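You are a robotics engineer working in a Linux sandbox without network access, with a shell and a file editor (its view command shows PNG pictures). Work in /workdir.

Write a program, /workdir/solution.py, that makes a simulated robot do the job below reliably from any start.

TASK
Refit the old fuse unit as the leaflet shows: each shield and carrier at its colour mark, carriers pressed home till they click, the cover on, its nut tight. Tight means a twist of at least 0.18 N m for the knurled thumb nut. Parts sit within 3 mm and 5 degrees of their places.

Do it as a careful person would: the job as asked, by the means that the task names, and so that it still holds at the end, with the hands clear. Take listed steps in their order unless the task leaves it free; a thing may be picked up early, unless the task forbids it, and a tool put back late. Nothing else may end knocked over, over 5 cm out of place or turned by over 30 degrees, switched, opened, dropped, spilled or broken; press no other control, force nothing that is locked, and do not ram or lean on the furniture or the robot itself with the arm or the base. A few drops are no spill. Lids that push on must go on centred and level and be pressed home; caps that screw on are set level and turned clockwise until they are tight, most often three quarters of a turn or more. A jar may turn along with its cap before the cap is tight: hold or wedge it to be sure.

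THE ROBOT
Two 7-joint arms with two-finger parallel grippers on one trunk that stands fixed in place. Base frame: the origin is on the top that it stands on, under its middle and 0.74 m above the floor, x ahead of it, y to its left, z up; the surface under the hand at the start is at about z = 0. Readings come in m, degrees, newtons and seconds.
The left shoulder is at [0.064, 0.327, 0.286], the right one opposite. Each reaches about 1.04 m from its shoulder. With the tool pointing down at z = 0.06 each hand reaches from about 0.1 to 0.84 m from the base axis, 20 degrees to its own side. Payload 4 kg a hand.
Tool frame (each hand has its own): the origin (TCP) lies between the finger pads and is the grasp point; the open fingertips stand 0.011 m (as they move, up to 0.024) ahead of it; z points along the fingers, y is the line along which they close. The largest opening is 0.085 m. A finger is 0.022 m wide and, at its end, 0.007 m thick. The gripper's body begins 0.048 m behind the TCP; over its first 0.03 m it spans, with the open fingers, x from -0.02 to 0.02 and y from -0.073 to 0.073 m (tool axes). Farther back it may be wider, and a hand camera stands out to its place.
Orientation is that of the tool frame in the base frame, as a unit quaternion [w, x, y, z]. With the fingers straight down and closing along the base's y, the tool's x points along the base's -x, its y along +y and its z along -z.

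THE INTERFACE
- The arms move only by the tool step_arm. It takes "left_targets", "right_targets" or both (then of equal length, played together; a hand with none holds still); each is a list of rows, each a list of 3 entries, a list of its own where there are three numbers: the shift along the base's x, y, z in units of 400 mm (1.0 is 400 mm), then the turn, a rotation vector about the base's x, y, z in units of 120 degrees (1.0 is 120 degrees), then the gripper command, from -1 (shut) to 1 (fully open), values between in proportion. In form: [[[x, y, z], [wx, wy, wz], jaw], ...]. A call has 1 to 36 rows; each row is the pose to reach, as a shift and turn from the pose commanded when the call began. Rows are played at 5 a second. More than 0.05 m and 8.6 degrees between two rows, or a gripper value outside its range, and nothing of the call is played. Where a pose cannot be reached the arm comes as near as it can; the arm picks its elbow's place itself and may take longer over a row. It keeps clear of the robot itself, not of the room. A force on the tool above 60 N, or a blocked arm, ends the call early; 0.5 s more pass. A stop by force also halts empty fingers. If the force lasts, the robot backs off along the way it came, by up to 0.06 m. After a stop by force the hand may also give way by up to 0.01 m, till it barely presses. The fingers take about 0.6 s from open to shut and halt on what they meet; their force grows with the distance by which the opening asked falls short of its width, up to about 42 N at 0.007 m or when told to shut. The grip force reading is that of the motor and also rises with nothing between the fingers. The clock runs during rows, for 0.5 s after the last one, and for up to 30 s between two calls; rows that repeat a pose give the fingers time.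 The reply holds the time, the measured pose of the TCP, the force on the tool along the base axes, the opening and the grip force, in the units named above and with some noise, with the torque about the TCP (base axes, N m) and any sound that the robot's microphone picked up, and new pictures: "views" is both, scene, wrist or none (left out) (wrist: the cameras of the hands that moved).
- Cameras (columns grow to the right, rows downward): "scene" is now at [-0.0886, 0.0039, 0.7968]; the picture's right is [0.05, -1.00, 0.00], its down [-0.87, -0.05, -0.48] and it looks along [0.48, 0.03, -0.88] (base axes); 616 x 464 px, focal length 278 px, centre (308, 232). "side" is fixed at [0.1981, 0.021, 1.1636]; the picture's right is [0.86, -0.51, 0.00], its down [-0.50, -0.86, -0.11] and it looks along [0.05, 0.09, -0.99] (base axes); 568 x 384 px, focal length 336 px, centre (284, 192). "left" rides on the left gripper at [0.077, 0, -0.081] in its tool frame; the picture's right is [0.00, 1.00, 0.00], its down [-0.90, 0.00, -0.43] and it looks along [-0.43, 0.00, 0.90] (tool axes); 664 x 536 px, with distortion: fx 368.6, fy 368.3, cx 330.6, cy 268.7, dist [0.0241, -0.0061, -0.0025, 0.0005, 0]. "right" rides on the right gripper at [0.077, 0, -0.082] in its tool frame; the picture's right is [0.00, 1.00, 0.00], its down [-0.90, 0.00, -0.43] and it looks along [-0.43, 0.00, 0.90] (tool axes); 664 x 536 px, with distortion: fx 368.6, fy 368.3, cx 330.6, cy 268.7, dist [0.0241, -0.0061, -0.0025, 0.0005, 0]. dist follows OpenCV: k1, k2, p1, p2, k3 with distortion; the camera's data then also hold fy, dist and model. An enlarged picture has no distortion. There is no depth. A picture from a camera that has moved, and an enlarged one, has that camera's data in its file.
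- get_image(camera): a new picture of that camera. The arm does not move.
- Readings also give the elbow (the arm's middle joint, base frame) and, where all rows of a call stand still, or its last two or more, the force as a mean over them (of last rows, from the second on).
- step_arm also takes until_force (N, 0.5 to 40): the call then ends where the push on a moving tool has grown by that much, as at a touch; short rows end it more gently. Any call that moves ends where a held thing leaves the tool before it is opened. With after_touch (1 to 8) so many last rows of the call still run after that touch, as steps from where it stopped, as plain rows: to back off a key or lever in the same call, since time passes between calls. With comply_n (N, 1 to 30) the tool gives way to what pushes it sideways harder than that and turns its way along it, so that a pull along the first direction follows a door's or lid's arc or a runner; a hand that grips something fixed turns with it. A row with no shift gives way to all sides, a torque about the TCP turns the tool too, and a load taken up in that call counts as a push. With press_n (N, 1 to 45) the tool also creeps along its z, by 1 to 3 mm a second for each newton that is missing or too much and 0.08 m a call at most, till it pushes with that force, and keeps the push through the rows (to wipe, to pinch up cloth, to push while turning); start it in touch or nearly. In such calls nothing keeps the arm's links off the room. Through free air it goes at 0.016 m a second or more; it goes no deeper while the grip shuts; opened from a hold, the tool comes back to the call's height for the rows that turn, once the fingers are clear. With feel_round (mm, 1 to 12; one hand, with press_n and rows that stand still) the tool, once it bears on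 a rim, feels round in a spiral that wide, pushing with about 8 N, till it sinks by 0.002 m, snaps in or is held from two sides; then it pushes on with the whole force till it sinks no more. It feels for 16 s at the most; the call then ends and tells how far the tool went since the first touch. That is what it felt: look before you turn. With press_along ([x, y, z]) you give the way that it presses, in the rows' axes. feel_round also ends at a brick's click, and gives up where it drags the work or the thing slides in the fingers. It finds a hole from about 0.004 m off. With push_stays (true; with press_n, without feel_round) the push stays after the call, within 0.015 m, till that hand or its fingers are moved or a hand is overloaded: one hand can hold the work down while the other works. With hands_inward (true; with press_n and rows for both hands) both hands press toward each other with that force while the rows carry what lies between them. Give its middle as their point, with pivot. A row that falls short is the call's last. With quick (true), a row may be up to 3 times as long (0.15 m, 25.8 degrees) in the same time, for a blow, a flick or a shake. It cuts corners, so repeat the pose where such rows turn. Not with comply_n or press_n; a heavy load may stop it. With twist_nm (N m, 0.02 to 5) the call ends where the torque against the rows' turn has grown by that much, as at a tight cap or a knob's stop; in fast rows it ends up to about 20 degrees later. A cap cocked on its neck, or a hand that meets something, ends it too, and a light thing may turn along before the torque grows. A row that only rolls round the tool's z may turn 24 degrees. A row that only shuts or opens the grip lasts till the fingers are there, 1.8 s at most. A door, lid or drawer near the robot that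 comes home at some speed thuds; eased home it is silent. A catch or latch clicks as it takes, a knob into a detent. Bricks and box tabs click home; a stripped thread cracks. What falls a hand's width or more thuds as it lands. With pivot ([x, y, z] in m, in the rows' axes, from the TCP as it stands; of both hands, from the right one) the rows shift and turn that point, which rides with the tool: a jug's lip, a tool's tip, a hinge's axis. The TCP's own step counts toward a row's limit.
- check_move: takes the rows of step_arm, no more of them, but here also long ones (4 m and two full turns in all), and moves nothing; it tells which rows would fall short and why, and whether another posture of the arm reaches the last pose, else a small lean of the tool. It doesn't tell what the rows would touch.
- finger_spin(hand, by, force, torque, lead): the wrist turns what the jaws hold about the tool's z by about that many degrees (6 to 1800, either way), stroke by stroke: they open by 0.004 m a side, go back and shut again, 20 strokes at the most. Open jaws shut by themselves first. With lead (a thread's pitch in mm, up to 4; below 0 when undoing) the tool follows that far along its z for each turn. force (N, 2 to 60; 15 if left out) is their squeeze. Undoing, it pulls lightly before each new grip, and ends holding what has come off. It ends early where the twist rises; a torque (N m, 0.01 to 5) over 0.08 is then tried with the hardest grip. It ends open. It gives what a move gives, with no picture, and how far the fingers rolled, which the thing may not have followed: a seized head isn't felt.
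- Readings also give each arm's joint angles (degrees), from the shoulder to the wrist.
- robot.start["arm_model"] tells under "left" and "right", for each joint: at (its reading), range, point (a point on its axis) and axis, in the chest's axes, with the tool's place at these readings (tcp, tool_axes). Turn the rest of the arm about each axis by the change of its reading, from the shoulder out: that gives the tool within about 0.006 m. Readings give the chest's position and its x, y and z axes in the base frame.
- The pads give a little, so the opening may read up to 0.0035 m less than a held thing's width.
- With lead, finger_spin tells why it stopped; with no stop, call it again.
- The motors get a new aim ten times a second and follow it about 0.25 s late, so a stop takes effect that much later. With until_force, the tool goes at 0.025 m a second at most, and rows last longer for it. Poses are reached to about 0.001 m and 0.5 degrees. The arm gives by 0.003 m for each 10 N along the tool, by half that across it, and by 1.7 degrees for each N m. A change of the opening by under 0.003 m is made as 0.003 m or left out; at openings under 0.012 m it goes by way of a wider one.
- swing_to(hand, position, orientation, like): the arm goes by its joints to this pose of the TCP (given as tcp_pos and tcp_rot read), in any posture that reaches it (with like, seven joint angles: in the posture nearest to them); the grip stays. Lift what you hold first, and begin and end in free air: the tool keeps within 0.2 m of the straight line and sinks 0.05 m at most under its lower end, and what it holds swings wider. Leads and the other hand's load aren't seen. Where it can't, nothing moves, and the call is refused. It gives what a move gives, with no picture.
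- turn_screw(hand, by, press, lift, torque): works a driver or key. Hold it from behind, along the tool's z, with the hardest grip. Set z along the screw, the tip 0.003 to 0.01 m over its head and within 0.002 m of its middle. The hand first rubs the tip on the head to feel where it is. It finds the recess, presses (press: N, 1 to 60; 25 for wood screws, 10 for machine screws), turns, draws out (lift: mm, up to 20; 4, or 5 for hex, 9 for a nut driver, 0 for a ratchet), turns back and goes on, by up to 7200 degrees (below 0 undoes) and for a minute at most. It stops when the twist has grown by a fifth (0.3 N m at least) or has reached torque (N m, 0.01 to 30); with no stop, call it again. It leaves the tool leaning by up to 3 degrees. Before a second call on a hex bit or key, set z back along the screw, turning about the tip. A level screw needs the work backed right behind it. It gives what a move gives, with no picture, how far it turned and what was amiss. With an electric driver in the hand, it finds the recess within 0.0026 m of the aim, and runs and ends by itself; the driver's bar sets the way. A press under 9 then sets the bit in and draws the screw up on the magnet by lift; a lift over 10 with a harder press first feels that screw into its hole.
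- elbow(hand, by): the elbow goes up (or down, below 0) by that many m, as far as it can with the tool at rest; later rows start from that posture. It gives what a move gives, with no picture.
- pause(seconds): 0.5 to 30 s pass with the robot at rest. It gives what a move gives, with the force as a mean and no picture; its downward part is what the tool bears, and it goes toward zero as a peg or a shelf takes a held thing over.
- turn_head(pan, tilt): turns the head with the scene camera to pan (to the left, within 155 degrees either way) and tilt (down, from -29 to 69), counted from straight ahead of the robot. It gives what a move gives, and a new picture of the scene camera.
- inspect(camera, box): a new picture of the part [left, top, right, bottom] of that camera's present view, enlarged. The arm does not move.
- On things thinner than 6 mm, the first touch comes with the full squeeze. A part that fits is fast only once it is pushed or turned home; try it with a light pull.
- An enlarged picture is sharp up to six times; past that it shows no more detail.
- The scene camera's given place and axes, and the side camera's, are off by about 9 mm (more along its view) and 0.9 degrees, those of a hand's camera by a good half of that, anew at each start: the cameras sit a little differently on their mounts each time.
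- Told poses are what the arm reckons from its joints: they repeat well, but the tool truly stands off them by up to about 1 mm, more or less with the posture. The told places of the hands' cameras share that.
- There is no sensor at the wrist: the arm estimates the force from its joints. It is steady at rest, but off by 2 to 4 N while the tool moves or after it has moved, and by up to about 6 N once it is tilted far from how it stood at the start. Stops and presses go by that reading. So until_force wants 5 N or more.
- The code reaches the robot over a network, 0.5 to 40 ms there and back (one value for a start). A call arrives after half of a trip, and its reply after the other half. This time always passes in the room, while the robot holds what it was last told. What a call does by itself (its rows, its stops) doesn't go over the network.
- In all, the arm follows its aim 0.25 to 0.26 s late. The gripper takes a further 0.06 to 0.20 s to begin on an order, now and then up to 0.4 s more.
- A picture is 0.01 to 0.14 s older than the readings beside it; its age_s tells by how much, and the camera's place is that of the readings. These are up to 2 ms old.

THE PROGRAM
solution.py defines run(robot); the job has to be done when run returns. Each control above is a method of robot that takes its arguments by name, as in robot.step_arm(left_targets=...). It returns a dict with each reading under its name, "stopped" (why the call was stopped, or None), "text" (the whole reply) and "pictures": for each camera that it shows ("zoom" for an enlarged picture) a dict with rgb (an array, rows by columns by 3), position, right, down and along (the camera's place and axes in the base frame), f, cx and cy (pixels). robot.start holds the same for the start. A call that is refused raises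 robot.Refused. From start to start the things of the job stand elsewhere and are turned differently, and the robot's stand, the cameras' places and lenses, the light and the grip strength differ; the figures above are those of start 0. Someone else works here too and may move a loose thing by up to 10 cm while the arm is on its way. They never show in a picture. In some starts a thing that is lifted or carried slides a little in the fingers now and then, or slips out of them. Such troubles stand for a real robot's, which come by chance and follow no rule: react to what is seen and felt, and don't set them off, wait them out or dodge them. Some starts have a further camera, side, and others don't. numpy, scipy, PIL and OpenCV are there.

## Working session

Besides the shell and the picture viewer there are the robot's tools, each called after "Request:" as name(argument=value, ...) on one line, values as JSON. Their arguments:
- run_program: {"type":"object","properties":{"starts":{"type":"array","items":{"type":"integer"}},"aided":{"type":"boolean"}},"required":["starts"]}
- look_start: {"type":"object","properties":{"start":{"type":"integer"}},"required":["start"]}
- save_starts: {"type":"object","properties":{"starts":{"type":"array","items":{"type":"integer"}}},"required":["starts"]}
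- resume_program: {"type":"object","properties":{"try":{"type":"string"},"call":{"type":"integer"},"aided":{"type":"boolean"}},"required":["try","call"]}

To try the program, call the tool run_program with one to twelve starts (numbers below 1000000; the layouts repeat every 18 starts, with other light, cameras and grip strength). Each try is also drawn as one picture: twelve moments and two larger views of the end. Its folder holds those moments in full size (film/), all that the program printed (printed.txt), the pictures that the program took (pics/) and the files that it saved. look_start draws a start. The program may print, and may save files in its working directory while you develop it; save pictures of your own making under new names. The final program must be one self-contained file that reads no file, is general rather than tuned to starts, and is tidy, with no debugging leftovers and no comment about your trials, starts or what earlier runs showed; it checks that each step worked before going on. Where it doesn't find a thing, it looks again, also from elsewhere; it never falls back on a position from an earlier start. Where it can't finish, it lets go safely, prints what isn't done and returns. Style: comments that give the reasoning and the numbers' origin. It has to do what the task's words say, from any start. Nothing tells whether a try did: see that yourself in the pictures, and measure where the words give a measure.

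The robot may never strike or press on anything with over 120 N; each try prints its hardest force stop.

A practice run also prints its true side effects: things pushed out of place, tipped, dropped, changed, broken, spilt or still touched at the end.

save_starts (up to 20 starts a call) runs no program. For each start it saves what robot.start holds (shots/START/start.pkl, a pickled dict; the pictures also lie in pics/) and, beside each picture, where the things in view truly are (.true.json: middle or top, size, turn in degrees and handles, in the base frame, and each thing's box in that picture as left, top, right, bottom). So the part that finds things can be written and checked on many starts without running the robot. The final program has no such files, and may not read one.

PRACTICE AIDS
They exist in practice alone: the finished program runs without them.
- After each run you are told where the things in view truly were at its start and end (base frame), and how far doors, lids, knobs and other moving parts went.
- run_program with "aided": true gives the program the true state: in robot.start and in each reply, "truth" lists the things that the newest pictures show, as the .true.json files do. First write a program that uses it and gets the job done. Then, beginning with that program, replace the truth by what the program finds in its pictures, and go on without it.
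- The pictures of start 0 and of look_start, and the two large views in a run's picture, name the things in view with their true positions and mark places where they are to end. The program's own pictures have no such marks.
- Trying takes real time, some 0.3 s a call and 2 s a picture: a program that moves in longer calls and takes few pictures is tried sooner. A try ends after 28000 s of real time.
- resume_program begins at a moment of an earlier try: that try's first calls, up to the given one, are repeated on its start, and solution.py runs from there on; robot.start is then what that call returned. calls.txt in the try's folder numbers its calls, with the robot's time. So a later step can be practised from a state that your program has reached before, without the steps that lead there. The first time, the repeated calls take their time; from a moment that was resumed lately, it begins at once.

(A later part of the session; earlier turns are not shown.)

Request:
run_program(starts=[0,1,2,3,4,5], aided=true)

```text
start 0: the program ran to its end; ended at 1264 s after 699 calls; force stops 0; side effects: none; picture: runs/016_start0/film.png
truly, at the start (base frame, m): fuse shield middle [0.135, 0.265, 0.006], turned -104.0 degrees; fuse shield middle [0.326, 0.444, 0.006], turned -92.0 degrees; fuse shield middle [0.221, 0.324, 0.006], turned -173.0 degrees; fuse shield middle [0.371, 0.304, 0.006], turned -113.0 degrees; fuse shield middle [0.186, 0.497, 0.006], turned -147.0 degrees; fuse shield middle [0.288, 0.314, 0.006], turned -85.0 degrees; fuse cover middle [0.507, 0.412, 0.029], turned -12.0 degrees; fuse carrier middle [0.421, -0.265, 0.026], turned -87.0 degrees; fuse carrier middle [0.1, -0.052, 0.011], turned 116.0 degrees; fuse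 carrier middle [0.424, -0.318, 0.026], turned -87.0 degrees; fuse carrier middle [0.339, -0.27, 0.026], turned -87.0 degrees; fuse carrier middle [0.135, -0.195, 0.011], turned -26.0 degrees; fuse carrier middle [0.418, -0.213, 0.026], turned -87.0 degrees; knurled thumb nut middle [0.196, -0.419, 0.008], turned -61.0 degrees; fuse unit leaflet middle [0.564, 0.055, 0.133], turned -98.0 degrees; carrier holder middle [0.38, -0.268, 0.011], turned -87.0 degrees
truly, at the end (base frame, m): fuse shield middle [0.295, 0.183, 0.044], turned -90.0 degrees; fuse shield middle [0.295, 0.141, 0.044], turned -90.0 degrees; fuse shield middle [0.295, 0.099, 0.044], turned 90.0 degrees; fuse shield middle [0.295, 0.05, 0.044], turned -90.0 degrees; fuse shield middle [0.295, 0.009, 0.044], turned 90.0 degrees; fuse shield middle [0.295, -0.033, 0.044], turned -90.0 degrees; fuse cover middle [0.296, 0.075, 0.071], turned -90.0 degrees; fuse carrier middle [0.295, 0.183, 0.054], turned -90.0 degrees; fuse carrier middle [0.295, 0.14, 0.054], turned 90.0 degrees; fuse carrier middle [0.295, 0.1, 0.054], turned -90.0 degrees; fuse carrier middle [0.295, 0.05, 0.054], turned -90.0 degrees; fuse carrier middle [0.295, 0.008, 0.054], turned 90.0 degrees; fuse carrier middle [0.295, -0.034, 0.054], turned -90.0 degrees; knurled thumb nut middle [0.295, 0.075, 0.093], turned -43.0 degrees
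t1264 c699 The fuse unit is refitted.
real 1064 cpu 63 sim 1264.2

start 1: the program ran to its end; ended at 1013 s after 677 calls; force stops 0; side effects: none; picture: runs/016_start1/film.png
truly, at the start (base frame, m): fuse shield middle [0.159, 0.304, 0.006], turned -121.0 degrees; fuse shield middle [0.386, 0.628, 0.006], turned 108.0 degrees; fuse shield middle [0.174, 0.402, 0.006], turned -119.0 degrees; fuse shield middle [0.355, 0.397, 0.006], turned -80.0 degrees; fuse shield middle [0.179, 0.544, 0.006], turned 154.0 degrees; fuse shield middle [0.257, 0.502, 0.006], turned -78.0 degrees; fuse cover middle [0.539, 0.386, 0.029], turned 164.0 degrees; fuse carrier middle [0.346, -0.158, 0.026], turned -90.0 degrees; fuse carrier middle [0.147, 0.035, 0.011], turned 88.0 degrees; fuse carrier middle [0.346, -0.211, 0.026], turned -90.0 degrees; fuse carrier middle [0.139, -0.15, 0.011], turned -115.0 degrees; fuse carrier middle [0.294, -0.3, 0.011], turned -121.0 degrees; fuse carrier middle [0.412, -0.118, 0.011], turned 90.0 degrees; knurled thumb nut middle [0.045, -0.198, 0.008], turned -46.0 degrees; fuse unit leaflet middle [0.564, 0.015, 0.133], turned -94.0 degrees; carrier holder middle [0.305, -0.158, 0.011], turned -90.0 degrees
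truly, at the end (base frame, m): fuse shield middle [0.295, 0.283, 0.044], turned -90.0 degrees; fuse shield middle [0.295, 0.241, 0.044], turned 90.0 degrees; fuse shield middle [0.295, 0.199, 0.044], turned -90.0 degrees; fuse shield middle [0.295, 0.151, 0.044], turned -90.0 degrees; fuse shield middle [0.295, 0.109, 0.044], turned 90.0 degrees; fuse shield middle [0.295, 0.068, 0.044], turned -90.0 degrees; fuse cover middle [0.539, 0.386, 0.029], turned 164.0 degrees; fuse carrier middle [0.295, 0.284, 0.054], turned -90.0 degrees; fuse carrier middle [0.563, -0.025, 0.026], turned -167.0 degrees; fuse carrier middle [0.295, 0.2, 0.054], turned -90.0 degrees; fuse carrier middle [0.295, 0.152, 0.054], turned 90.0 degrees; fuse carrier middle [0.295, 0.11, 0.054], turned 90.0 degrees; fuse carrier middle [0.295, 0.068, 0.054], turned 90.0 degrees; knurled thumb nut middle [0.045, -0.198, 0.008], turned -46.0 degrees
t522 c335 Trying again: refused: it found no way there; nothing moved
t522 c335 Trying again: no free spot for the red carrier
t522 c335 Trying again: no free spot for the red carrier
t522 c335 Trying again: no free spot for the red carrier
t610 c379 Trying again: refused: it found no way there; nothing moved
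t611 c380 Trying again: refused: it found no way there; nothing moved
t612 c381 Trying again: refused: it found no way there; nothing moved
t613 c382 Trying again: refused: it found no way there; nothing moved
t902 c576 Trying again: no way to take the red carrier
t1004 c644 Trying again: no way to take the red carrier
t1006 c653 Trying again: no way to take the red carrier
t1009 c662 Trying again: no way to take the red carrier
t1011 c671 Trying again: no way to take the red carrier
t1013 c672 Not done: red carrier, cover, nut
real 853 cpu 68 sim 1013.3

start 2: the program ran to its end; ended at 1386 s after 747 calls; force stops 0; side effects: none; picture: runs/016_start2/film.png
truly, at the start (base frame, m): fuse shield middle [0.146, 0.015, 0.006], turned -122.0 degrees; fuse shield middle [0.32, 0.269, 0.006], turned -119.0 degrees; fuse shield middle [0.198, 0.108, 0.006], turned -87.0 degrees; fuse shield middle [0.296, 0.105, 0.006], turned 81.0 degrees; fuse shield middle [0.239, 0.296, 0.006], turned -163.0 degrees; fuse shield middle [0.255, 0.202, 0.006], turned -58.0 degrees; fuse cover middle [0.461, 0.135, 0.029], turned -61.0 degrees; fuse carrier middle [0.346, -0.46, 0.026], turned -91.0 degrees; fuse carrier middle [0.144, -0.271, 0.011], turned 28.0 degrees; fuse carrier middle [0.239, -0.565, 0.011], turned 15.0 degrees; fuse carrier middle [0.056, -0.464, 0.011], turned -171.0 degrees; fuse carrier middle [0.264, -0.512, 0.026], turned -90.0 degrees; fuse carrier middle [0.334, -0.366, 0.024], turned 159.0 degrees; knurled thumb nut middle [0.314, -0.655, 0.008], turned -179.0 degrees; carrier holder middle [0.305, -0.46, 0.011], turned -91.0 degrees; fuse unit leaflet middle [0.579, -0.274, 0.133], turned -105.0 degrees
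truly, at the end (base frame, m): fuse shield middle [0.295, -0.017, 0.044], turned -90.0 degrees; fuse shield middle [0.295, -0.06, 0.044], turned -90.0 degrees; fuse shield middle [0.295, -0.101, 0.044], turned -90.0 degrees; fuse shield middle [0.295, -0.149, 0.044], turned 90.0 degrees; fuse shield middle [0.295, -0.191, 0.044], turned -90.0 degrees; fuse shield middle [0.295, -0.233, 0.044], turned -90.0 degrees; fuse cover middle [0.296, -0.126, 0.071], turned -90.0 degrees; fuse carrier middle [0.295, -0.06, 0.054], turned -90.0 degrees; fuse carrier middle [0.295, -0.1, 0.054], turned -90.0 degrees; fuse carrier middle [0.295, -0.148, 0.054], turned -90.0 degrees; fuse carrier middle [0.295, -0.19, 0.054], turned -90.0 degrees; fuse carrier middle [0.295, -0.232, 0.054], turned -90.0 degrees; knurled thumb nut middle [0.295, -0.125, 0.093], turned -120.0 degrees
t398 c231 Trying again: the fingers did not close on the grey shield
t1386 c747 The fuse unit is refitted.
real 1153 cpu 60 sim 1386.3

start 3: the program ran to its end; ended at 1420 s after 811 calls; force stops 0; side effects: none; picture: runs/016_start3/film.png
truly, at the start (base frame, m): fuse shield middle [0.079, 0.229, 0.006], turned 14.0 degrees; fuse shield middle [0.347, 0.418, 0.006], turned 166.0 degrees; fuse shield middle [0.229, 0.328, 0.006], turned 42.0 degrees; fuse shield middle [0.429, 0.153, 0.006], turned -79.0 degrees; fuse shield middle [0.163, 0.384, 0.006], turned 180.0 degrees; fuse shield middle [0.322, 0.348, 0.006], turned 74.0 degrees; fuse cover middle [0.485, 0.353, 0.029], turned -84.0 degrees; fuse carrier middle [0.417, -0.231, 0.026], turned -75.0 degrees; fuse carrier middle [0.213, -0.279, 0.011], turned 98.0 degrees; fuse carrier middle [0.431, -0.282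, 0.026], turned -75.0 degrees; fuse carrier middle [0.338, -0.252, 0.026], turned -75.0 degrees; fuse carrier middle [0.176, -0.401, 0.011], turned -30.0 degrees; fuse carrier middle [0.403, -0.18, 0.026], turned -75.0 degrees; knurled thumb nut middle [0.302, -0.443, 0.008], turned -67.0 degrees; fuse unit leaflet middle [0.594, -0.103, 0.133], turned -91.0 degrees; carrier holder middle [0.378, -0.242, 0.011], turned -75.0 degrees
truly, at the end (base frame, m): fuse shield middle [0.295, 0.182, 0.044], turned 90.0 degrees; fuse shield middle [0.295, 0.142, 0.044], turned 90.0 degrees; fuse shield middle [0.295, 0.099, 0.044], turned 90.0 degrees; fuse shield middle [0.295, 0.05, 0.044], turned -90.0 degrees; fuse shield middle [0.295, 0.009, 0.044], turned 90.0 degrees; fuse shield middle [0.295, -0.034, 0.044], turned 90.0 degrees; fuse cover middle [0.295, 0.074, 0.071], turned -90.0 degrees; fuse carrier middle [0.295, 0.182, 0.054], turned -90.0 degrees; fuse carrier middle [0.295, 0.142, 0.054], turned 90.0 degrees; fuse carrier middle [0.295, 0.1, 0.054], turned -90.0 degrees; fuse carrier middle [0.295, 0.05, 0.054], turned -90.0 degrees; fuse carrier middle [0.295, 0.009, 0.054], turned -90.0 degrees; fuse carrier middle [0.295, -0.034, 0.054], turned -90.0 degrees; knurled thumb nut middle [0.295, 0.075, 0.093], turned -1.0 degrees
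t841 c541 Trying again: refused: it found no way there; nothing moved
t842 c542 Trying again: refused: it found no way there; nothing moved
t843 c543 Trying again: refused: it found no way there; nothing moved
t844 c544 Trying again: refused: it found no way there; nothing moved
t875 c564 Trying again: refused: it found no way there; nothing moved
t876 c565 Trying again: refused: it found no way there; nothing moved
t877 c566 Trying again: refused: it found no way there; nothing moved
t878 c567 Trying again: refused: it found no way there; nothing moved
t1420 c803 The fuse unit is refitted.
real 1214 cpu 72 sim 1419.8

start 4: the program ran to its end; ended at 1393 s after 785 calls; force stops 0; side effects: none; picture: runs/016_start4/film.png
truly, at the start (base frame, m): fuse shield middle [0.205, 0.409, 0.006], turned -75.0 degrees; fuse shield middle [0.351, 0.532, 0.006], turned 43.0 degrees; fuse shield middle [0.138, 0.409, 0.006], turned 8.0 degrees; fuse shield middle [0.31, 0.41, 0.006], turned 61.0 degrees; fuse shield middle [0.255, 0.593, 0.006], turned 120.0 degrees; fuse shield middle [0.278, 0.476, 0.006], turned -66.0 degrees; fuse cover middle [0.555, 0.491, 0.029], turned -149.0 degrees; fuse carrier middle [0.372, -0.179, 0.026], turned -64.0 degrees; fuse carrier middle [0.155, -0.032, 0.011], turned 26.0 degrees; fuse carrier middle [0.396, -0.227, 0.026], turned -64.0 degrees; fuse carrier middle [0.134, -0.124, 0.011], turned 102.0 degrees; fuse carrier middle [0.322, -0.263, 0.026], turned -64.0 degrees; fuse carrier middle [0.398, -0.062, 0.022], turned -114.0 degrees; knurled thumb nut middle [0.088, -0.186, 0.008], turned -149.0 degrees; fuse unit leaflet middle [0.589, 0.128, 0.133], turned -82.0 degrees; carrier holder middle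 [0.335, -0.197, 0.011], turned -64.0 degrees
truly, at the end (base frame, m): fuse shield middle [0.295, 0.283, 0.044], turned -90.0 degrees; fuse shield middle [0.295, 0.241, 0.044], turned -90.0 degrees; fuse shield middle [0.295, 0.199, 0.044], turned 90.0 degrees; fuse shield middle [0.295, 0.15, 0.044], turned -90.0 degrees; fuse shield middle [0.295, 0.109, 0.044], turned 90.0 degrees; fuse shield middle [0.295, 0.066, 0.044], turned -90.0 degrees; fuse cover middle [0.295, 0.174, 0.071], turned 90.0 degrees; fuse carrier middle [0.295, 0.283, 0.054], turned -90.0 degrees; fuse carrier middle [0.295, 0.24, 0.054], turned -90.0 degrees; fuse carrier middle [0.295, 0.198, 0.054], turned -90.0 degrees; fuse carrier middle [0.295, 0.15, 0.054], turned -90.0 degrees; fuse carrier middle [0.295, 0.108, 0.054], turned -90.0 degrees; fuse carrier middle [0.295, 0.066, 0.054], turned -89.0 degrees; knurled thumb nut middle [0.295, 0.175, 0.093], turned -74.0 degrees
t313 c182 Trying again: the fingers did not close on the yellow shield
t593 c377 Trying again: refused: it found no way there; nothing moved
t1392 c784 The fuse unit is refitted.
real 1178 cpu 69 sim 1392.5

start 5: the program ran to its end; ended at 1143 s after 604 calls; force stops 0; side effects: none; picture: runs/016_start5/film.png
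truly, at the start (base frame, m): fuse shield middle [0.132, -0.032, 0.006], turned -120.0 degrees; fuse shield middle [0.246, 0.093, 0.006], turned -171.0 degrees; fuse shield middle [0.205, 0.004, 0.006], turned 173.0 degrees; fuse shield middle [0.354, 0.002, 0.006], turned -24.0 degrees; fuse shield middle [0.079, 0.092, 0.006], turned -103.0 degrees; fuse shield middle [0.316, 0.106, 0.006], turned -98.0 degrees; fuse cover middle [0.442, 0.065, 0.029], turned -85.0 degrees; fuse carrier middle [0.475, -0.552, 0.011], turned 17.0 degrees; fuse carrier middle [0.083, -0.485, 0.011], turned 169.0 degrees; fuse carrier middle [0.455, -0.658, 0.011], turned -14.0 degrees; fuse carrier middle [0.264, -0.558, 0.026], turned -90.0 degrees; fuse carrier middle [0.264, -0.611, 0.026], turned -90.0 degrees; fuse carrier middle [0.358, -0.457, 0.022], turned -76.0 degrees; knurled thumb nut middle [0.233, -0.761, 0.008], turned 51.0 degrees; carrier holder middle [0.305, -0.558, 0.011], turned -90.0 degrees; fuse unit leaflet middle [0.625, -0.223, 0.133], turned -91.0 degrees
truly, at the end (base frame, m): fuse shield middle [0.295, -0.116, 0.044], turned 90.0 degrees; fuse shield middle [0.295, -0.159, 0.044], turned 90.0 degrees; fuse shield middle [0.295, -0.201, 0.044], turned 90.0 degrees; fuse shield middle [0.295, -0.249, 0.044], turned -90.0 degrees; fuse shield middle [0.295, -0.291, 0.044], turned 90.0 degrees; fuse shield middle [0.295, -0.333, 0.044], turned -90.0 degrees; fuse cover middle [0.296, -0.225, 0.071], turned -90.0 degrees; fuse carrier middle [0.295, -0.116, 0.054], turned -90.0 degrees; fuse carrier middle [0.295, -0.158, 0.054], turned -90.0 degrees; fuse carrier middle [0.295, -0.2, 0.054], turned -90.0 degrees; fuse carrier middle [0.295, -0.248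, 0.055], turned -90.0 degrees; fuse carrier middle [0.295, -0.29, 0.054], turned -90.0 degrees; fuse carrier middle [0.295, -0.332, 0.054], turned -90.0 degrees; knurled thumb nut middle [0.295, -0.225, 0.093], turned 89.0 degrees; carrier holder middle [0.305, -0.558, 0.011], turned -90.0 degrees
t1143 c604 The fuse unit is refitted.
real 886 cpu 46 sim 1143.2
```

```bash
cd /workdir && cat > lg.sh <<'E'
#!/bin/bash
# lg.sh run start pattern before after : log excerpt
grep -v "study [0-9.]*s *$" runs/$(printf %03d $1)_start$2/log.txt | grep -v "glance lf" | grep -B${4:-6} -A${5:-3} -E "$3" | cut -c1-${W:-190}
E
chmod +x lg.sh; ./lg.sh 16 1 "refused" 7 3 | head -60; echo; ./lg.sh 16 3 "refused" 5 2 | head -50; echo; ./lg.sh 16 4 "refused|did not close" 6 4; ./lg.sh 16 2 "did not close" 6 5;  ./lg.sh 16 2 "advance white carrier" 0 14
```

```text
[s66 c308 t471]   load red carrier shift [-0.2 -0.2  0.1] [-0.   0.5  0.1] share 0.8 3 w 0.048
   lower gap -0.1 off [ 0.1 -0.7 -0.3] [-0.   0.1 -0. ] F [-1.4 -1.3  7. ] t 480.9
   let go right [  34.8 -154.8  -31.1]
[s67 c317 t484] === advance red carrier
   plan rd.caS(140,141,11|0.95) right stage [ 460. -340.   31.] lean 50 w48 o70 flaw0.0 2.7s
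[s69 c324 t501] study 0.6s rd.caS(141,141,11|0.94)
   plan rd.caS(141,141,11|0.94) right stage [ 460. -340.   31.] lean 50 w48 o70 flaw0.0 2.9s
Trying again: refused: it found no way there; nothing moved
Trying again: no free spot for the red carrier
Trying again: no free spot for the red carrier
Trying again: no free spot for the red carrier
--
[s75 c353 t571]   load yellow carrier shift [-0.8  0.1  0.4] [-0.  -0.7  0.1] share 0.91 3 w 0.026
   lower gap 0.1 off [-0.1 -0.6 -0. ] [-0.4  0.2 -0.2] F [-1.5  0.   6.8] t 580.8
   let go right [473.8 166.1 -30.7]
[s76 c362 t584] === advance yellow carrier
   plan yw.caS(459,-300,11|0.92) right stage [ 580. -380.   31.] lean 50 w48 o70 flaw0.0 0.7s
[s78 c368 t594] study 0.8s .hoF(305,-156,11|0.17) be.caF(346,-209,35|0.54) we.caF(346,-156,35|0.51) yw.caS(461,-299,11|0.91)
   plan yw.caS(461,-299,11|0.91) right stage [ 580. -380.   31.] lean 50 w48 o70 flaw0.0 0.7s
Trying again: refused: it found no way there; nothing moved
Trying again: refused: it found no way there; nothing moved
Trying again: refused: it found no way there; nothing moved
Trying again: refused: it found no way there; nothing moved
   stopped: in row 12 (right hand): the force on the tool changed by as much as was asked step_arm c 383
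   let go right [542.  182.6 -16.7]
[s80 c385 t628] === advance blue carrier

   let go right [496.2 123.7 -30.4]
[s103 c523 t812] === advance grey carrier
   plan gy.caS(419,-420,12|0.83) right stage [ 580. -460.   31.] lean 50 w48 o70 flaw0.0 1.1s
[s105 c530 t826] study 0.3s gy.caS(418,-419,11|0.85)
   plan gy.caS(418,-419,11|0.85) right stage [ 580. -460.   31.] lean 50 w48 o70 flaw0.0 1.2s
Trying again: refused: it found no way there; nothing moved
Trying again: refused: it found no way there; nothing moved
Trying again: refused: it found no way there; nothing moved
Trying again: refused: it found no way there; nothing moved
   stopped: in row 6 (right hand): the force on the tool changed by as much as was asked step_arm c 545
   let go right [475.3 155.2 -25.4]
[s107 c547 t853] === advance grey carrier
   plan gy.caS(451,-399,17|0.85) right stage [ 580. -460.   31.] lean 40 w48 o70 flaw0.0 1.0s
[s109 c552 t857] study 0.3s gy.caS(452,-397,11|0.87)
   plan gy.caS(452,-397,11|0.87) right stage [ 580. -460.   31.] lean 50 w48 o70 flaw0.0 1.2s
Trying again: refused: it found no way there; nothing moved
Trying again: refused: it found no way there; nothing moved
Trying again: refused: it found no way there; nothing moved
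Trying again: refused: it found no way there; nothing moved
   stopped: in row 6 (right hand): the force on the tool changed by as much as was asked step_arm c 568
   let go right [458.6 198.3 -25.1]

[s39 c163 t276]   check [ 0.3 -0.5 -0.4] [-0.  -0.  -0.1] 0.94
   PRESS shield -0.5
[s40 c168 t285] === advance yellow shield
   plan yw.shF(279,476,6|1.00) left FINAL lean 0 w52 o74 flaw0.0 0.1s
[s42 c174 t300] study 0.7s rd.shF(352,532,6|1.00) be.shF(139,408,6|0.90) yw.shF(278,476,6|0.99)
   plan yw.shF(278,476,6|0.99) left FINAL lean 0 w52 o74 flaw0.0 0.1s
Trying again: the fingers did not close on the yellow shield
[s43 c183 t314] === advance red shield
   plan rd.shF(352,532,6|1.00) left FINAL lean 0 w52 o74 flaw0.0 0.1s
[s45 c187 t320] study 0.5s rd.shF(351,532,6|1.00) yw.shF(218,482,6|0.91)
   plan rd.shF(351,532,6|1.00) left FINAL lean 0 w52 o74 flaw0.0 0.1s
--
   call {'press_n': 25} z 104.9-> [293.9  67.4 100. ] [-4.4  4.  25. ] [ 47.  25.  -1. 121.   0.  35.  42.] []
   PRESS carrier -0.4
[s77 c361 t565] === advance red carrier
   plan rd.caS(147,-35,11|0.93) left stage [140.  60.  11.] lean 0 w48 o70 flaw0.0 0.6s
[s79 c366 t576] study 0.4s rd.caS(147,-36,11|0.87)
   plan rd.caS(147,-36,11|0.87) left stage [140.  60.  11.] lean 0 w48 o70 flaw0.0 0.6s
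Trying again: refused: it found no way there; nothing moved
[s81 c380 t597]   load red carrier shift [ 0.2  0.1 -0.3] [ 0.  -0.4  0. ] share 0.81 3 w 0.048
   lower gap 0.1 off [-0.1  0.5 -0. ] [-0.  -0.1 -0. ] F [ 0.5 -1.5  8.2] t 606.9
   let go left [234.5 126.7 -30.9]
[s82 c389 t610] === advance white carrier
[s49 c213 t369]   check [ 0.3 -0.4 -0.8] [-0.   0.  -0.4] 0.79
   PRESS shield -0.9
[s50 c218 t378] === advance grey shield
   plan gy.shF(240,295,6|0.72) right FINAL lean 0 w52 o74 flaw0.0 0.1s
[s52 c223 t386] study 0.3s gy.shF(240,295,6|0.79)
   plan gy.shF(240,295,6|0.79) right FINAL lean 0 w52 o74 flaw0.0 0.1s
Trying again: the fingers did not close on the grey shield
[s53 c232 t400] === advance grey shield
   plan gy.shF(240,295,6|0.79) right FINAL lean 0 w52 o74 flaw1.0 0.1s
[s55 c237 t411] study 0.3s gy.shF(157,277,6|0.92)
   plan gy.shF(157,277,6|0.92) left stage [300. 140.   6.] lean 30 w52 o74 flaw0.0 0.5s
[s56 c243 t428] study 0.3s gy.shF(156,277,6|0.89)
[s92 c442 t733] === advance white carrier
   plan we.caF(346,-460,35|0.99) right FINAL lean 0 w48 o70 flaw0.0 0.1s
[s94 c448 t746] study 0.6s .hoF(305,-460,10|0.91) gy.caF(263,-512,34|0.84) we.caF(346,-459,35|0.88)
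   plan we.caF(346,-459,35|0.88) right FINAL lean 0 w48 o70 flaw0.0 0.1s
[s96 c460 t764]   load white carrier shift [ 0.3  0.1 -0.6] [ 0.1  0.8 -0.1] share 0.9 3 w 0.048
   unit [ 0.5 -0.3  0. ] [ 0.   0.2 -0. ]
   aim [-107.7   -0.1    0.3] [ 0.   0.2 -0.1] share 0.94
   lower gap 4.8 off [0.3 1.1 4.8] [-0.  -0.3  0. ] F [-3.9 -0.3 12.8] t 774.6
   let go right [-107.9   -1.2   26.1]
[s97 c470 t778]   check [-0.2 -0.6  4. ] [0.4 0.2 0.3] 0.8
   heard snap step_arm c 475
   call {'press_n': 25} z 104.7-> [296.5 -16.4  99.5] [-3.  -3.1 24.9] [  54.   28.    2.  114.   -2.   38. -141.] []
   PRESS carrier -0.9
[s98 c476 t788] === advance grey carrier
   plan gy.caF(263,-512,34|0.84) right FINAL lean 0 w48 o70 flaw0.0 0.1s
```

```bash
cd /workdir && wc -l src/*.py && cat build.py && cat src/c_arm.py
```

```text
   183 src/a_geometry.py
   173 src/b_models.py
   341 src/c_arm.py
   256 src/d_sight.py
   227 src/e_find.py
   231 src/f_bench.py
   287 src/g_plan.py
   169 src/h_scout.py
   337 src/i_job.py
  2204 total
import glob,sys
# usage: build.py [dev.py]  -> solution.py (modules, then optional dev overrides)
src=''.join(open(f).read() for f in sorted(glob.glob('/workdir/src/*.py')))
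open('/workdir/prog.py','w').write(src)
open('/workdir/solution.py','w').write(src+''.join('\n\n'+open(f).read() for f in sys.argv[1:]))


# ---------------------------------------------------------------------------- the arms

FULL_OPENING = 85 * MM
PAD_HALF_WIDTH = 11 * MM
TOUCH = 8            # newtons; ends a guarded move, and is well over the force reading's 2 to 4 N of error
CLEAR = 1.5 * MM     # the least that the hand keeps from anything, on top of that thing's own margin


def tip_reach(opening):
    """How far the fingertips stand ahead of the TCP.

    They swing on a link; this arc gives the stated 11 mm when open and 24 mm at the most.
    """
    return math.sqrt((57.15 * MM) ** 2 - (opening / 2 - 5.4 * MM) ** 2) - 32.5 * MM


def finger_solids(opening):
    """Tips, pads and knuckles in the tool frame: stated sizes, the rest from pictures."""
    tip, inner = tip_reach(opening) / MM, opening / 2 / MM
    return [box((-width, width), (side * inner, side * (inner + thickness)), z)
            for side in (-1, 1)
            for width, thickness, z in ((11, 7, (tip - 7, tip)), (11, 13, (tip - 40, tip - 6)),
                                        (18, 31, (-60, tip - 40)))]


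# The gripper's body, its neck, a plug on the neck, the camera and the camera's housing.
PALM = [box((-20, 20), (-73, 73), (-95, -48)), post(42, (-200, -90)),
        box((-53, -30), (-18, 18), (-125, -80)), box((60, 101), (-17, 17), (-118, -77)),
        box((35, 83), (-46, 46), (-186, -138))]
PALM_BALLS = np.vstack([solid.balls() for solid in PALM])

# Upper arm, forearm and wrist run between these joints. The links are 46 mm in radius; the
# rest is for their bends and for the elbow, whose place the arm picks by itself.
LINKS = ((1, 3, 0.068), (3, 5, 0.062), (5, 6, 0.054))


@lru_cache
def hand_balls(opening, kind=None, grip=None):
    """The hand, and a thing of this kind in this grip, as balls in the tool frame."""
    load = placed(kind.solids, grip.pose) if kind else []
    return np.vstack([PALM_BALLS] + [solid.balls() for solid in finger_solids(opening) + load])


def balls_at(balls, poses):
    middles = np.einsum("nij,bj->nbi", poses[:, :3, :3], balls[:, :3]) + poses[:, None, :3, 3]
    return np.concatenate([middles, np.broadcast_to(balls[:, 3:], (*middles.shape[:2], 1))], 2)


class Chain:
    """One arm's kinematics from the robot's own arm model. A posture is seven joint angles."""

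    def __init__(self, start, side):
        model = start["arm_model"][side]
        axes = np.array(start["chest axes"])
        chest = frame_of(start["chest position"], axes[0], axes[2])
        self.home, self.limits = np.radians(model["at"]), np.radians(model["range"])
        self.points = carried(chest, model["point"])
        self.axes = normed(np.array(model["axis"]) @ chest[:3, :3].T)
        self.tool = chest @ frame_of(model["tcp"], model["tool_axes"][0], model["tool_axes"][2])
        # With all joints at zero the arm stands straight up, which shows its lengths.
        self.upright, joints, axes = (value[0] for value in self.forward(np.zeros(7)))
        self.signs = np.sign(axes.sum(1))
        self.shoulder = np.array([*joints[0, :2], joints[1, 2]])
        self.lengths = np.diff([*joints[[1, 3, 5], 2], self.upright[2, 3]])

    def forward(self, postures):
        """For each posture the tool's pose, a point on each joint, and each joint's axis."""
        turns = np.atleast_2d(postures) - self.home
        poses = np.tile(np.eye(4), (len(turns), 1, 1))
        joints, axes = np.empty((2, len(turns), 7, 3))
        for index, (point, axis) in enumerate(zip(self.points, self.axes)):
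            joints[:, index] = poses[:, :3, :3] @ point + poses[:, :3, 3]
            axes[:, index] = poses[:, :3, :3] @ axis
            step = Rotation.from_rotvec(turns[:, index, None] * axis).as_matrix()
            poses[:, :3, :3] = poses[:, :3, :3] @ step
            poses[:, :3, 3] = joints[:, index] - poses[:, :3, :3] @ point
        return poses @ self.tool, joints, axes

    def follow(self, postures, pose):
        """Bring postures to a near pose with the least joint motion; tell which got there."""
        for _ in range(5):
            poses, joints, axes = self.forward(postures)
            turns = Rotation.from_matrix(pose[:3, :3] @ poses[:, :3, :3].transpose(0, 2, 1))
            misses = np.hstack([pose[:3, 3] - poses[:, :3, 3], 0.3 * turns.as_rotvec()])
            rates = np.concatenate([np.cross(axes, poses[:, None, :3, 3] - joints), 0.3 * axes], 2)
            damped = rates.transpose(0, 2, 1) @ rates + 1e-5 * np.eye(6)
            postures = postures + (rates @ np.linalg.solve(damped, misses[..., None]))[..., 0]
        return postures, np.linalg.norm(misses, axis=1) < 0.2 * MM

    def slack(self, postures):
        """How far the tightest joint is from where it should stop.

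        Near a limit the arm would swing its elbow elsewhere, so 4 degrees are kept from it.
        The elbow's bend follows from the reach alone, and may come closer.
        """
        spare = np.minimum(postures - self.limits[:, 0], self.limits[:, 1] - postures)
        return (spare - np.array([4, 4, 4, 0.7, 4, 4, 4]) * DEG).min(-1)

    def postures(self, pose):
        """Postures for a tool pose, with the elbow up or swung aside by up to 60 degrees."""
        upper, fore, hand = self.lengths
        wrist = pose[:3, 3] - hand * pose[:3, 2] - self.shoulder
        span = np.linalg.norm(wrist)
        # The elbow's limit keeps the wrist 0.243 m from the shoulder.
        if not 0.245 < span < upper + fore - 0.01:
            return np.zeros((0, 7))
        above, aside, toward = frame_of((0, 0, 0), UP, wrist)[:3, :3].T
        along = (span ** 2 + upper ** 2 - fore ** 2) / (2 * span)
        swings = np.arange(-60, 61, 20)[:, None] * DEG
        elbows = along * toward + math.sqrt(upper ** 2 - along ** 2) * (
            np.cos(swings) * above + np.sin(swings) * aside)
        hinges = normed(np.cross(elbows, wrist - elbows))
        first, second = (np.stack([np.cross(hinges, link), hinges, link], 2)
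                         for link in (normed(elbows), normed(wrist - elbows)))
        bend = np.full((len(swings), 1), math.acos(first[0, :, 2] @ second[0, :, 2]))
        last = second.transpose(0, 2, 1) @ pose[:3, :3] @ self.upright[:3, :3].T
        found = np.vstack([np.hstack([shoulder, bend, roll])
                           for shoulder in self.ball_joint(first) for roll in self.ball_joint(last)])
        # That ignores the few millimetres of offset between the links; follow() takes them up.
        found, reached = self.follow(found * self.signs, pose)
        found = (found + math.pi) % (2 * math.pi) - math.pi
        # Keeping the shoulder's turn and both links' rolls small keeps all postures in one family,
        # with short ways between them, and none that reaches round behind the mast.
        untwisted = (np.abs(found[:, [0, 2, 4]]) < np.array([128, 92, 120]) * DEG).all(1)
        return found[reached & untwisted & (self.slack(found) > 0)]

    @staticmethod
    def ball_joint(turns):
        """The two sets of roll, bend, roll angles that give each rotation."""
        angles = np.column_stack([np.arctan2(turns[:, 1, 2], turns[:, 0, 2]),
                                  np.arccos(np.clip(turns[:, 2, 2], -1, 1)),
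                                  np.arctan2(turns[:, 2, 1], -turns[:, 2, 0])])
        return angles, angles * [1, -1, 1] + [math.pi, 0, math.pi]

    def link_balls(self, joints):
        """The links as balls, for each set of joint points, from the middle of the upper arm on."""
        shares = np.linspace(1 / 6, 1, 6)[:, None]
        links = [np.concatenate([joints[:, [start]] * (1 - shares) + joints[:, [end]] * shares,
                                 np.full((len(joints), len(shares), 1), radius)], 2)
                 for start, end, radius in LINKS]
        return np.concatenate(links, 1)[:, 2:]

    def solids(self, posture, opening):
        """The moving part of the arm as solids."""
        pose, joints, _ = (value[0] for value in self.forward(posture))
        links = [rod(joints[start], joints[end], radius).grown(np.array([0, 0, 0.05]))
                 for start, end, radius in LINKS]
        return links + placed(PALM + finger_solids(opening), pose)

    @cached_property
    def foot(self):
        """The column under the shoulder, with the socket block at its back."""
        return placed([post(49, (0, 200)), box((-72, 0), (-40, 40), (0, 90)), post(64, (200, 335))],
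                      frame((*self.shoulder[:2], 0)))


def effort(start, ends):
    """The cost of going from one posture to others.

    The longest joint travel sets the time; an elbow that ends swung aside costs extra.
    """
    travel = np.abs(ends - start)
    return travel.max(-1) + 0.2 * travel.sum(-1) + 0.5 * np.abs(ends[..., 2])


class Arm:
    """One arm: its readings, its moves and what it holds."""

    def __init__(self, robot, side):
        self.robot, self.side, self.chain = robot, side, Chain(robot.start, side)
        self.asked_opening = FULL_OPENING
        self.load = None           # the Thing in the fingers
        self.grip = None           # how it is held
        self.fallen = None         # a Thing that has left the fingers, where it was last held
        self.refuge = None         # the pose in free air from which the hand has come down
        self.correction = None     # from the camera's told place to its true one
        self.read(robot.start)
        # Where the camera sits on the tool, as told; it gives the tool's pose for a picture.
        self.mount = inverse(self.pose) @ camera_pose(robot.start["pictures"][side])

    def read(self, reply):
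        w, x, y, z = reply[f"{self.side}_tcp_rot"]
        self.pose = frame(reply[f"{self.side}_tcp_pos"], Rotation.from_quat([x, y, z, w]).as_rotvec())
        self.posture = np.radians(reply[f"{self.side}_joint angles"])
        self.opening = reply[f"{self.side}_gripper_width"]
        self.reply = reply

    def call(self, control, **arguments):
        """Run a control, and raise a Setback if it is refused or if the load is gone after it."""
        try:
            self.read(control(**arguments))
        except self.robot.Refused as reason:
            raise Setback(f"refused: {reason}") from None
        # The pads give by up to 3.5 mm; less than that, and the fingers have shut on nothing.
        if self.load and self.opening < self.grip.width - 5 * MM:
            self.fallen = self.unload()
            raise Setback(f"the {self.fallen} left the fingers")

    def unload(self):
        thing, self.load = self.load, None
        thing.pose = self.pose @ self.grip.pose
        return thing

    def rows(self, steps, **options):
        """Play rows, each a shift and a rotation vector from the pose now commanded."""
        jaw = 2 * self.asked_opening / FULL_OPENING - 1
        rows = [[[float(value) / 0.4 for value in step[:3]],
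                 [float(value) / (120 * DEG) for value in step[3:]], float(jaw)] for step in steps]
        self.call(self.robot.step_arm, **{f"{self.side}_targets": rows}, **options)

    def shift(self, offset, turn=(0, 0, 0), stride=25 * MM, **options):
        """Move in a straight line, and rest for a row so that the arm catches up."""
        count = math.ceil(max(np.linalg.norm(offset) / stride, np.linalg.norm(turn) / (7 * DEG), 1))
        shares = np.append(np.linspace(0, 1, min(count, 35) + 1)[1:], 1)
        self.rows(shares[:, None] * np.append(offset, turn), **options)

    def line(self, pose, **options):
        self.shift(pose[:3, 3] - self.pose[:3, 3], rotation_vector(pose @ inverse(self.pose)), **options)

    def settle(self, pose):
        """Take out the last of the miss at a pose; the joints stick, and stop up to 1 mm short."""
        for _ in range(3):
            distance, angle = apart(self.pose, pose)
            if distance < 0.25 * MM and angle < 0.2 * DEG:
                return
            self.line(pose)

    def dip(self, pose, force=TOUCH, **options):
        """Go toward a pose until something is met; retreat() leads back. Tells whether it got there."""
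        self.refuge = self.pose if self.refuge is None else self.refuge
        self.line(pose, until_force=force, **options)
        return apart(self.pose, pose)[0] < 2.5 * MM

    def bear_down(self, force, rows=4, **options):
        """Push straight down with a force; the push ends with the call."""
        self.rows(np.zeros((rows, 6)), press_n=force, press_along=[0, 0, -1], **options)

    def retreat(self):
        refuge, self.refuge = self.refuge, None
        if refuge is not None:
            self.line(refuge)

    def set_fingers(self, opening):
        if min(opening, FULL_OPENING) != self.asked_opening:
            self.asked_opening = min(opening, FULL_OPENING)
            self.rows(np.zeros((2, 6)))

    def look(self):
        """A new view from the hand's camera, which also tells where the tool now stands."""
        view = View(self.robot.get_image(camera=self.side)["pictures"][self.side], self.correction)
        self.pose = view.told @ inverse(self.mount)
        return view

    def hand_solids(self):
        """The fingers and their load, where they are now."""
        load = placed(self.load.kind.solids, self.grip.pose) if self.load else []
        return placed(finger_solids(self.opening) + load, self.pose)

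    def balls(self):
        return hand_balls(self.opening, self.load.kind, self.grip) if self.load else hand_balls(self.opening)

    def reach(self, pose, lift, balls, solids):
        """Postures with the tool shifted off a pose by `lift`, from which it can go straight there."""
        levels = np.array([frame(share * lift) @ pose for share in np.linspace(1, 0, 4)])
        if gaps(balls_at(balls, levels), solids).min() < CLEAR:
            return np.zeros((0, 7))
        tops = track = self.chain.postures(levels[0])
        if not len(tops):
            return tops
        room = np.full(len(tops), np.inf)
        for level in levels:
            track, good = self.chain.follow(track, level)
            good &= (self.chain.slack(track) > 0) & (np.abs(track - tops).max(1) < 35 * DEG)
            links = self.chain.link_balls(self.chain.forward(track)[1])
            room = np.minimum(room, np.where(good, gaps(links, solids).min(0), -1))
        # Postures that are much more cramped than the best are left out.
        return tops[room > np.clip(0.7 * room.max(), 0, 20 * MM)]

    def clearances(self, postures, balls, solids):
        """For each posture and each solid, how far the arm stays from it."""
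        poses, joints, _ = self.chain.forward(postures)
        return np.minimum(gaps(balls_at(balls, poses), solids), gaps(self.chain.link_balls(joints), solids)).T

    def route(self, start, goal, balls, solids):
        """Postures that lead to the goal along straight joint lines clear of the solids, or None."""
        ends = np.array([start, goal])
        # 12 mm to spare, except round solids that the ends themselves are nearer to.
        wanted = np.minimum(12 * MM, self.clearances(ends, balls, solids).min(0) - 1 * MM)

        def clear(first, last):
            count = 2 + int(np.abs(last - first).max() / (2 * DEG))
            return (self.clearances(np.linspace(first, last, count), balls, solids) > wanted).all()

        if clear(start, goal):
            return [goal]
        # Ways round: the direct way with the arm raised high, where the wrist is free to turn; the
        # direct way lifted by several heights; and postures scattered about those.
        stops = []
        for posture in np.linspace(start, goal, 5):
            stops += [np.array([share * posture[0], *np.radians([20, 0, 80]), *posture[4:]]) for share in (1, 0.5)]
            pose = self.chain.forward(posture)[0][0]
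            for height in (0.04, 0.09, 0.16, 0.25):
                posture = self.chain.follow(posture, raised(pose, height))[0][0]
                stops.append(posture)
        scatter = np.random.default_rng(0).normal
        stops = np.vstack([stops, *(scatter(stops, size * DEG) for size in (8, 15, 25, 35))])
        stops = stops[(self.chain.slack(stops) > 0) & (self.clearances(stops, balls, solids) > wanted).all(1)]
        nodes = np.vstack([ends, stops])
        costs = effort(nodes[:, None], nodes[None]) ** 1.2 + 0.5
        for _ in range(150):
            previous = dijkstra(costs, indices=1, return_predecessors=True)[1]
            if previous[0] < 0:
                break
            path = [0]
            while path[-1] != 1:
                path.append(previous[path[-1]])
            blocked = next((leg for leg in zip(path, path[1:]) if not clear(*nodes[list(leg)])), None)
            if blocked is None:
                return list(nodes[path[1:]])
            costs[blocked] = costs[blocked[::-1]] = np.inf
        return None

    def swing(self, goal):
        """Go along the straight joint line to a posture."""
        poses = self.chain.forward(np.linspace(self.posture, goal, 15))[0]
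        path = poses[:, :3, 3]
        # swing_to keeps the tool within 0.2 m of the straight line and at most 0.05 m under
        # its lower end. A line that strays farther is halved, so that it is still followed.
        strays = np.linalg.norm(path - np.linspace(path[0], path[-1], 15), axis=1).max() > 0.17
        if strays or path[:, 2].min() < min(path[0, 2], path[-1, 2]) - 0.04:
            self.swing((self.posture + goal) / 2)
            self.swing(goal)
            return
        x, y, z, w = Rotation.from_matrix(poses[-1, :3, :3]).as_quat().tolist()
        self.call(self.robot.swing_to, hand=self.side, position=path[-1].tolist(),
                  orientation=[w, x, y, z], like=np.degrees(goal).tolist())
        distance, angle = apart(self.pose, poses[-1])
        if distance > 10 * MM or angle > 3 * DEG:
            raise Setback(f"the {self.side} arm stopped short")
```

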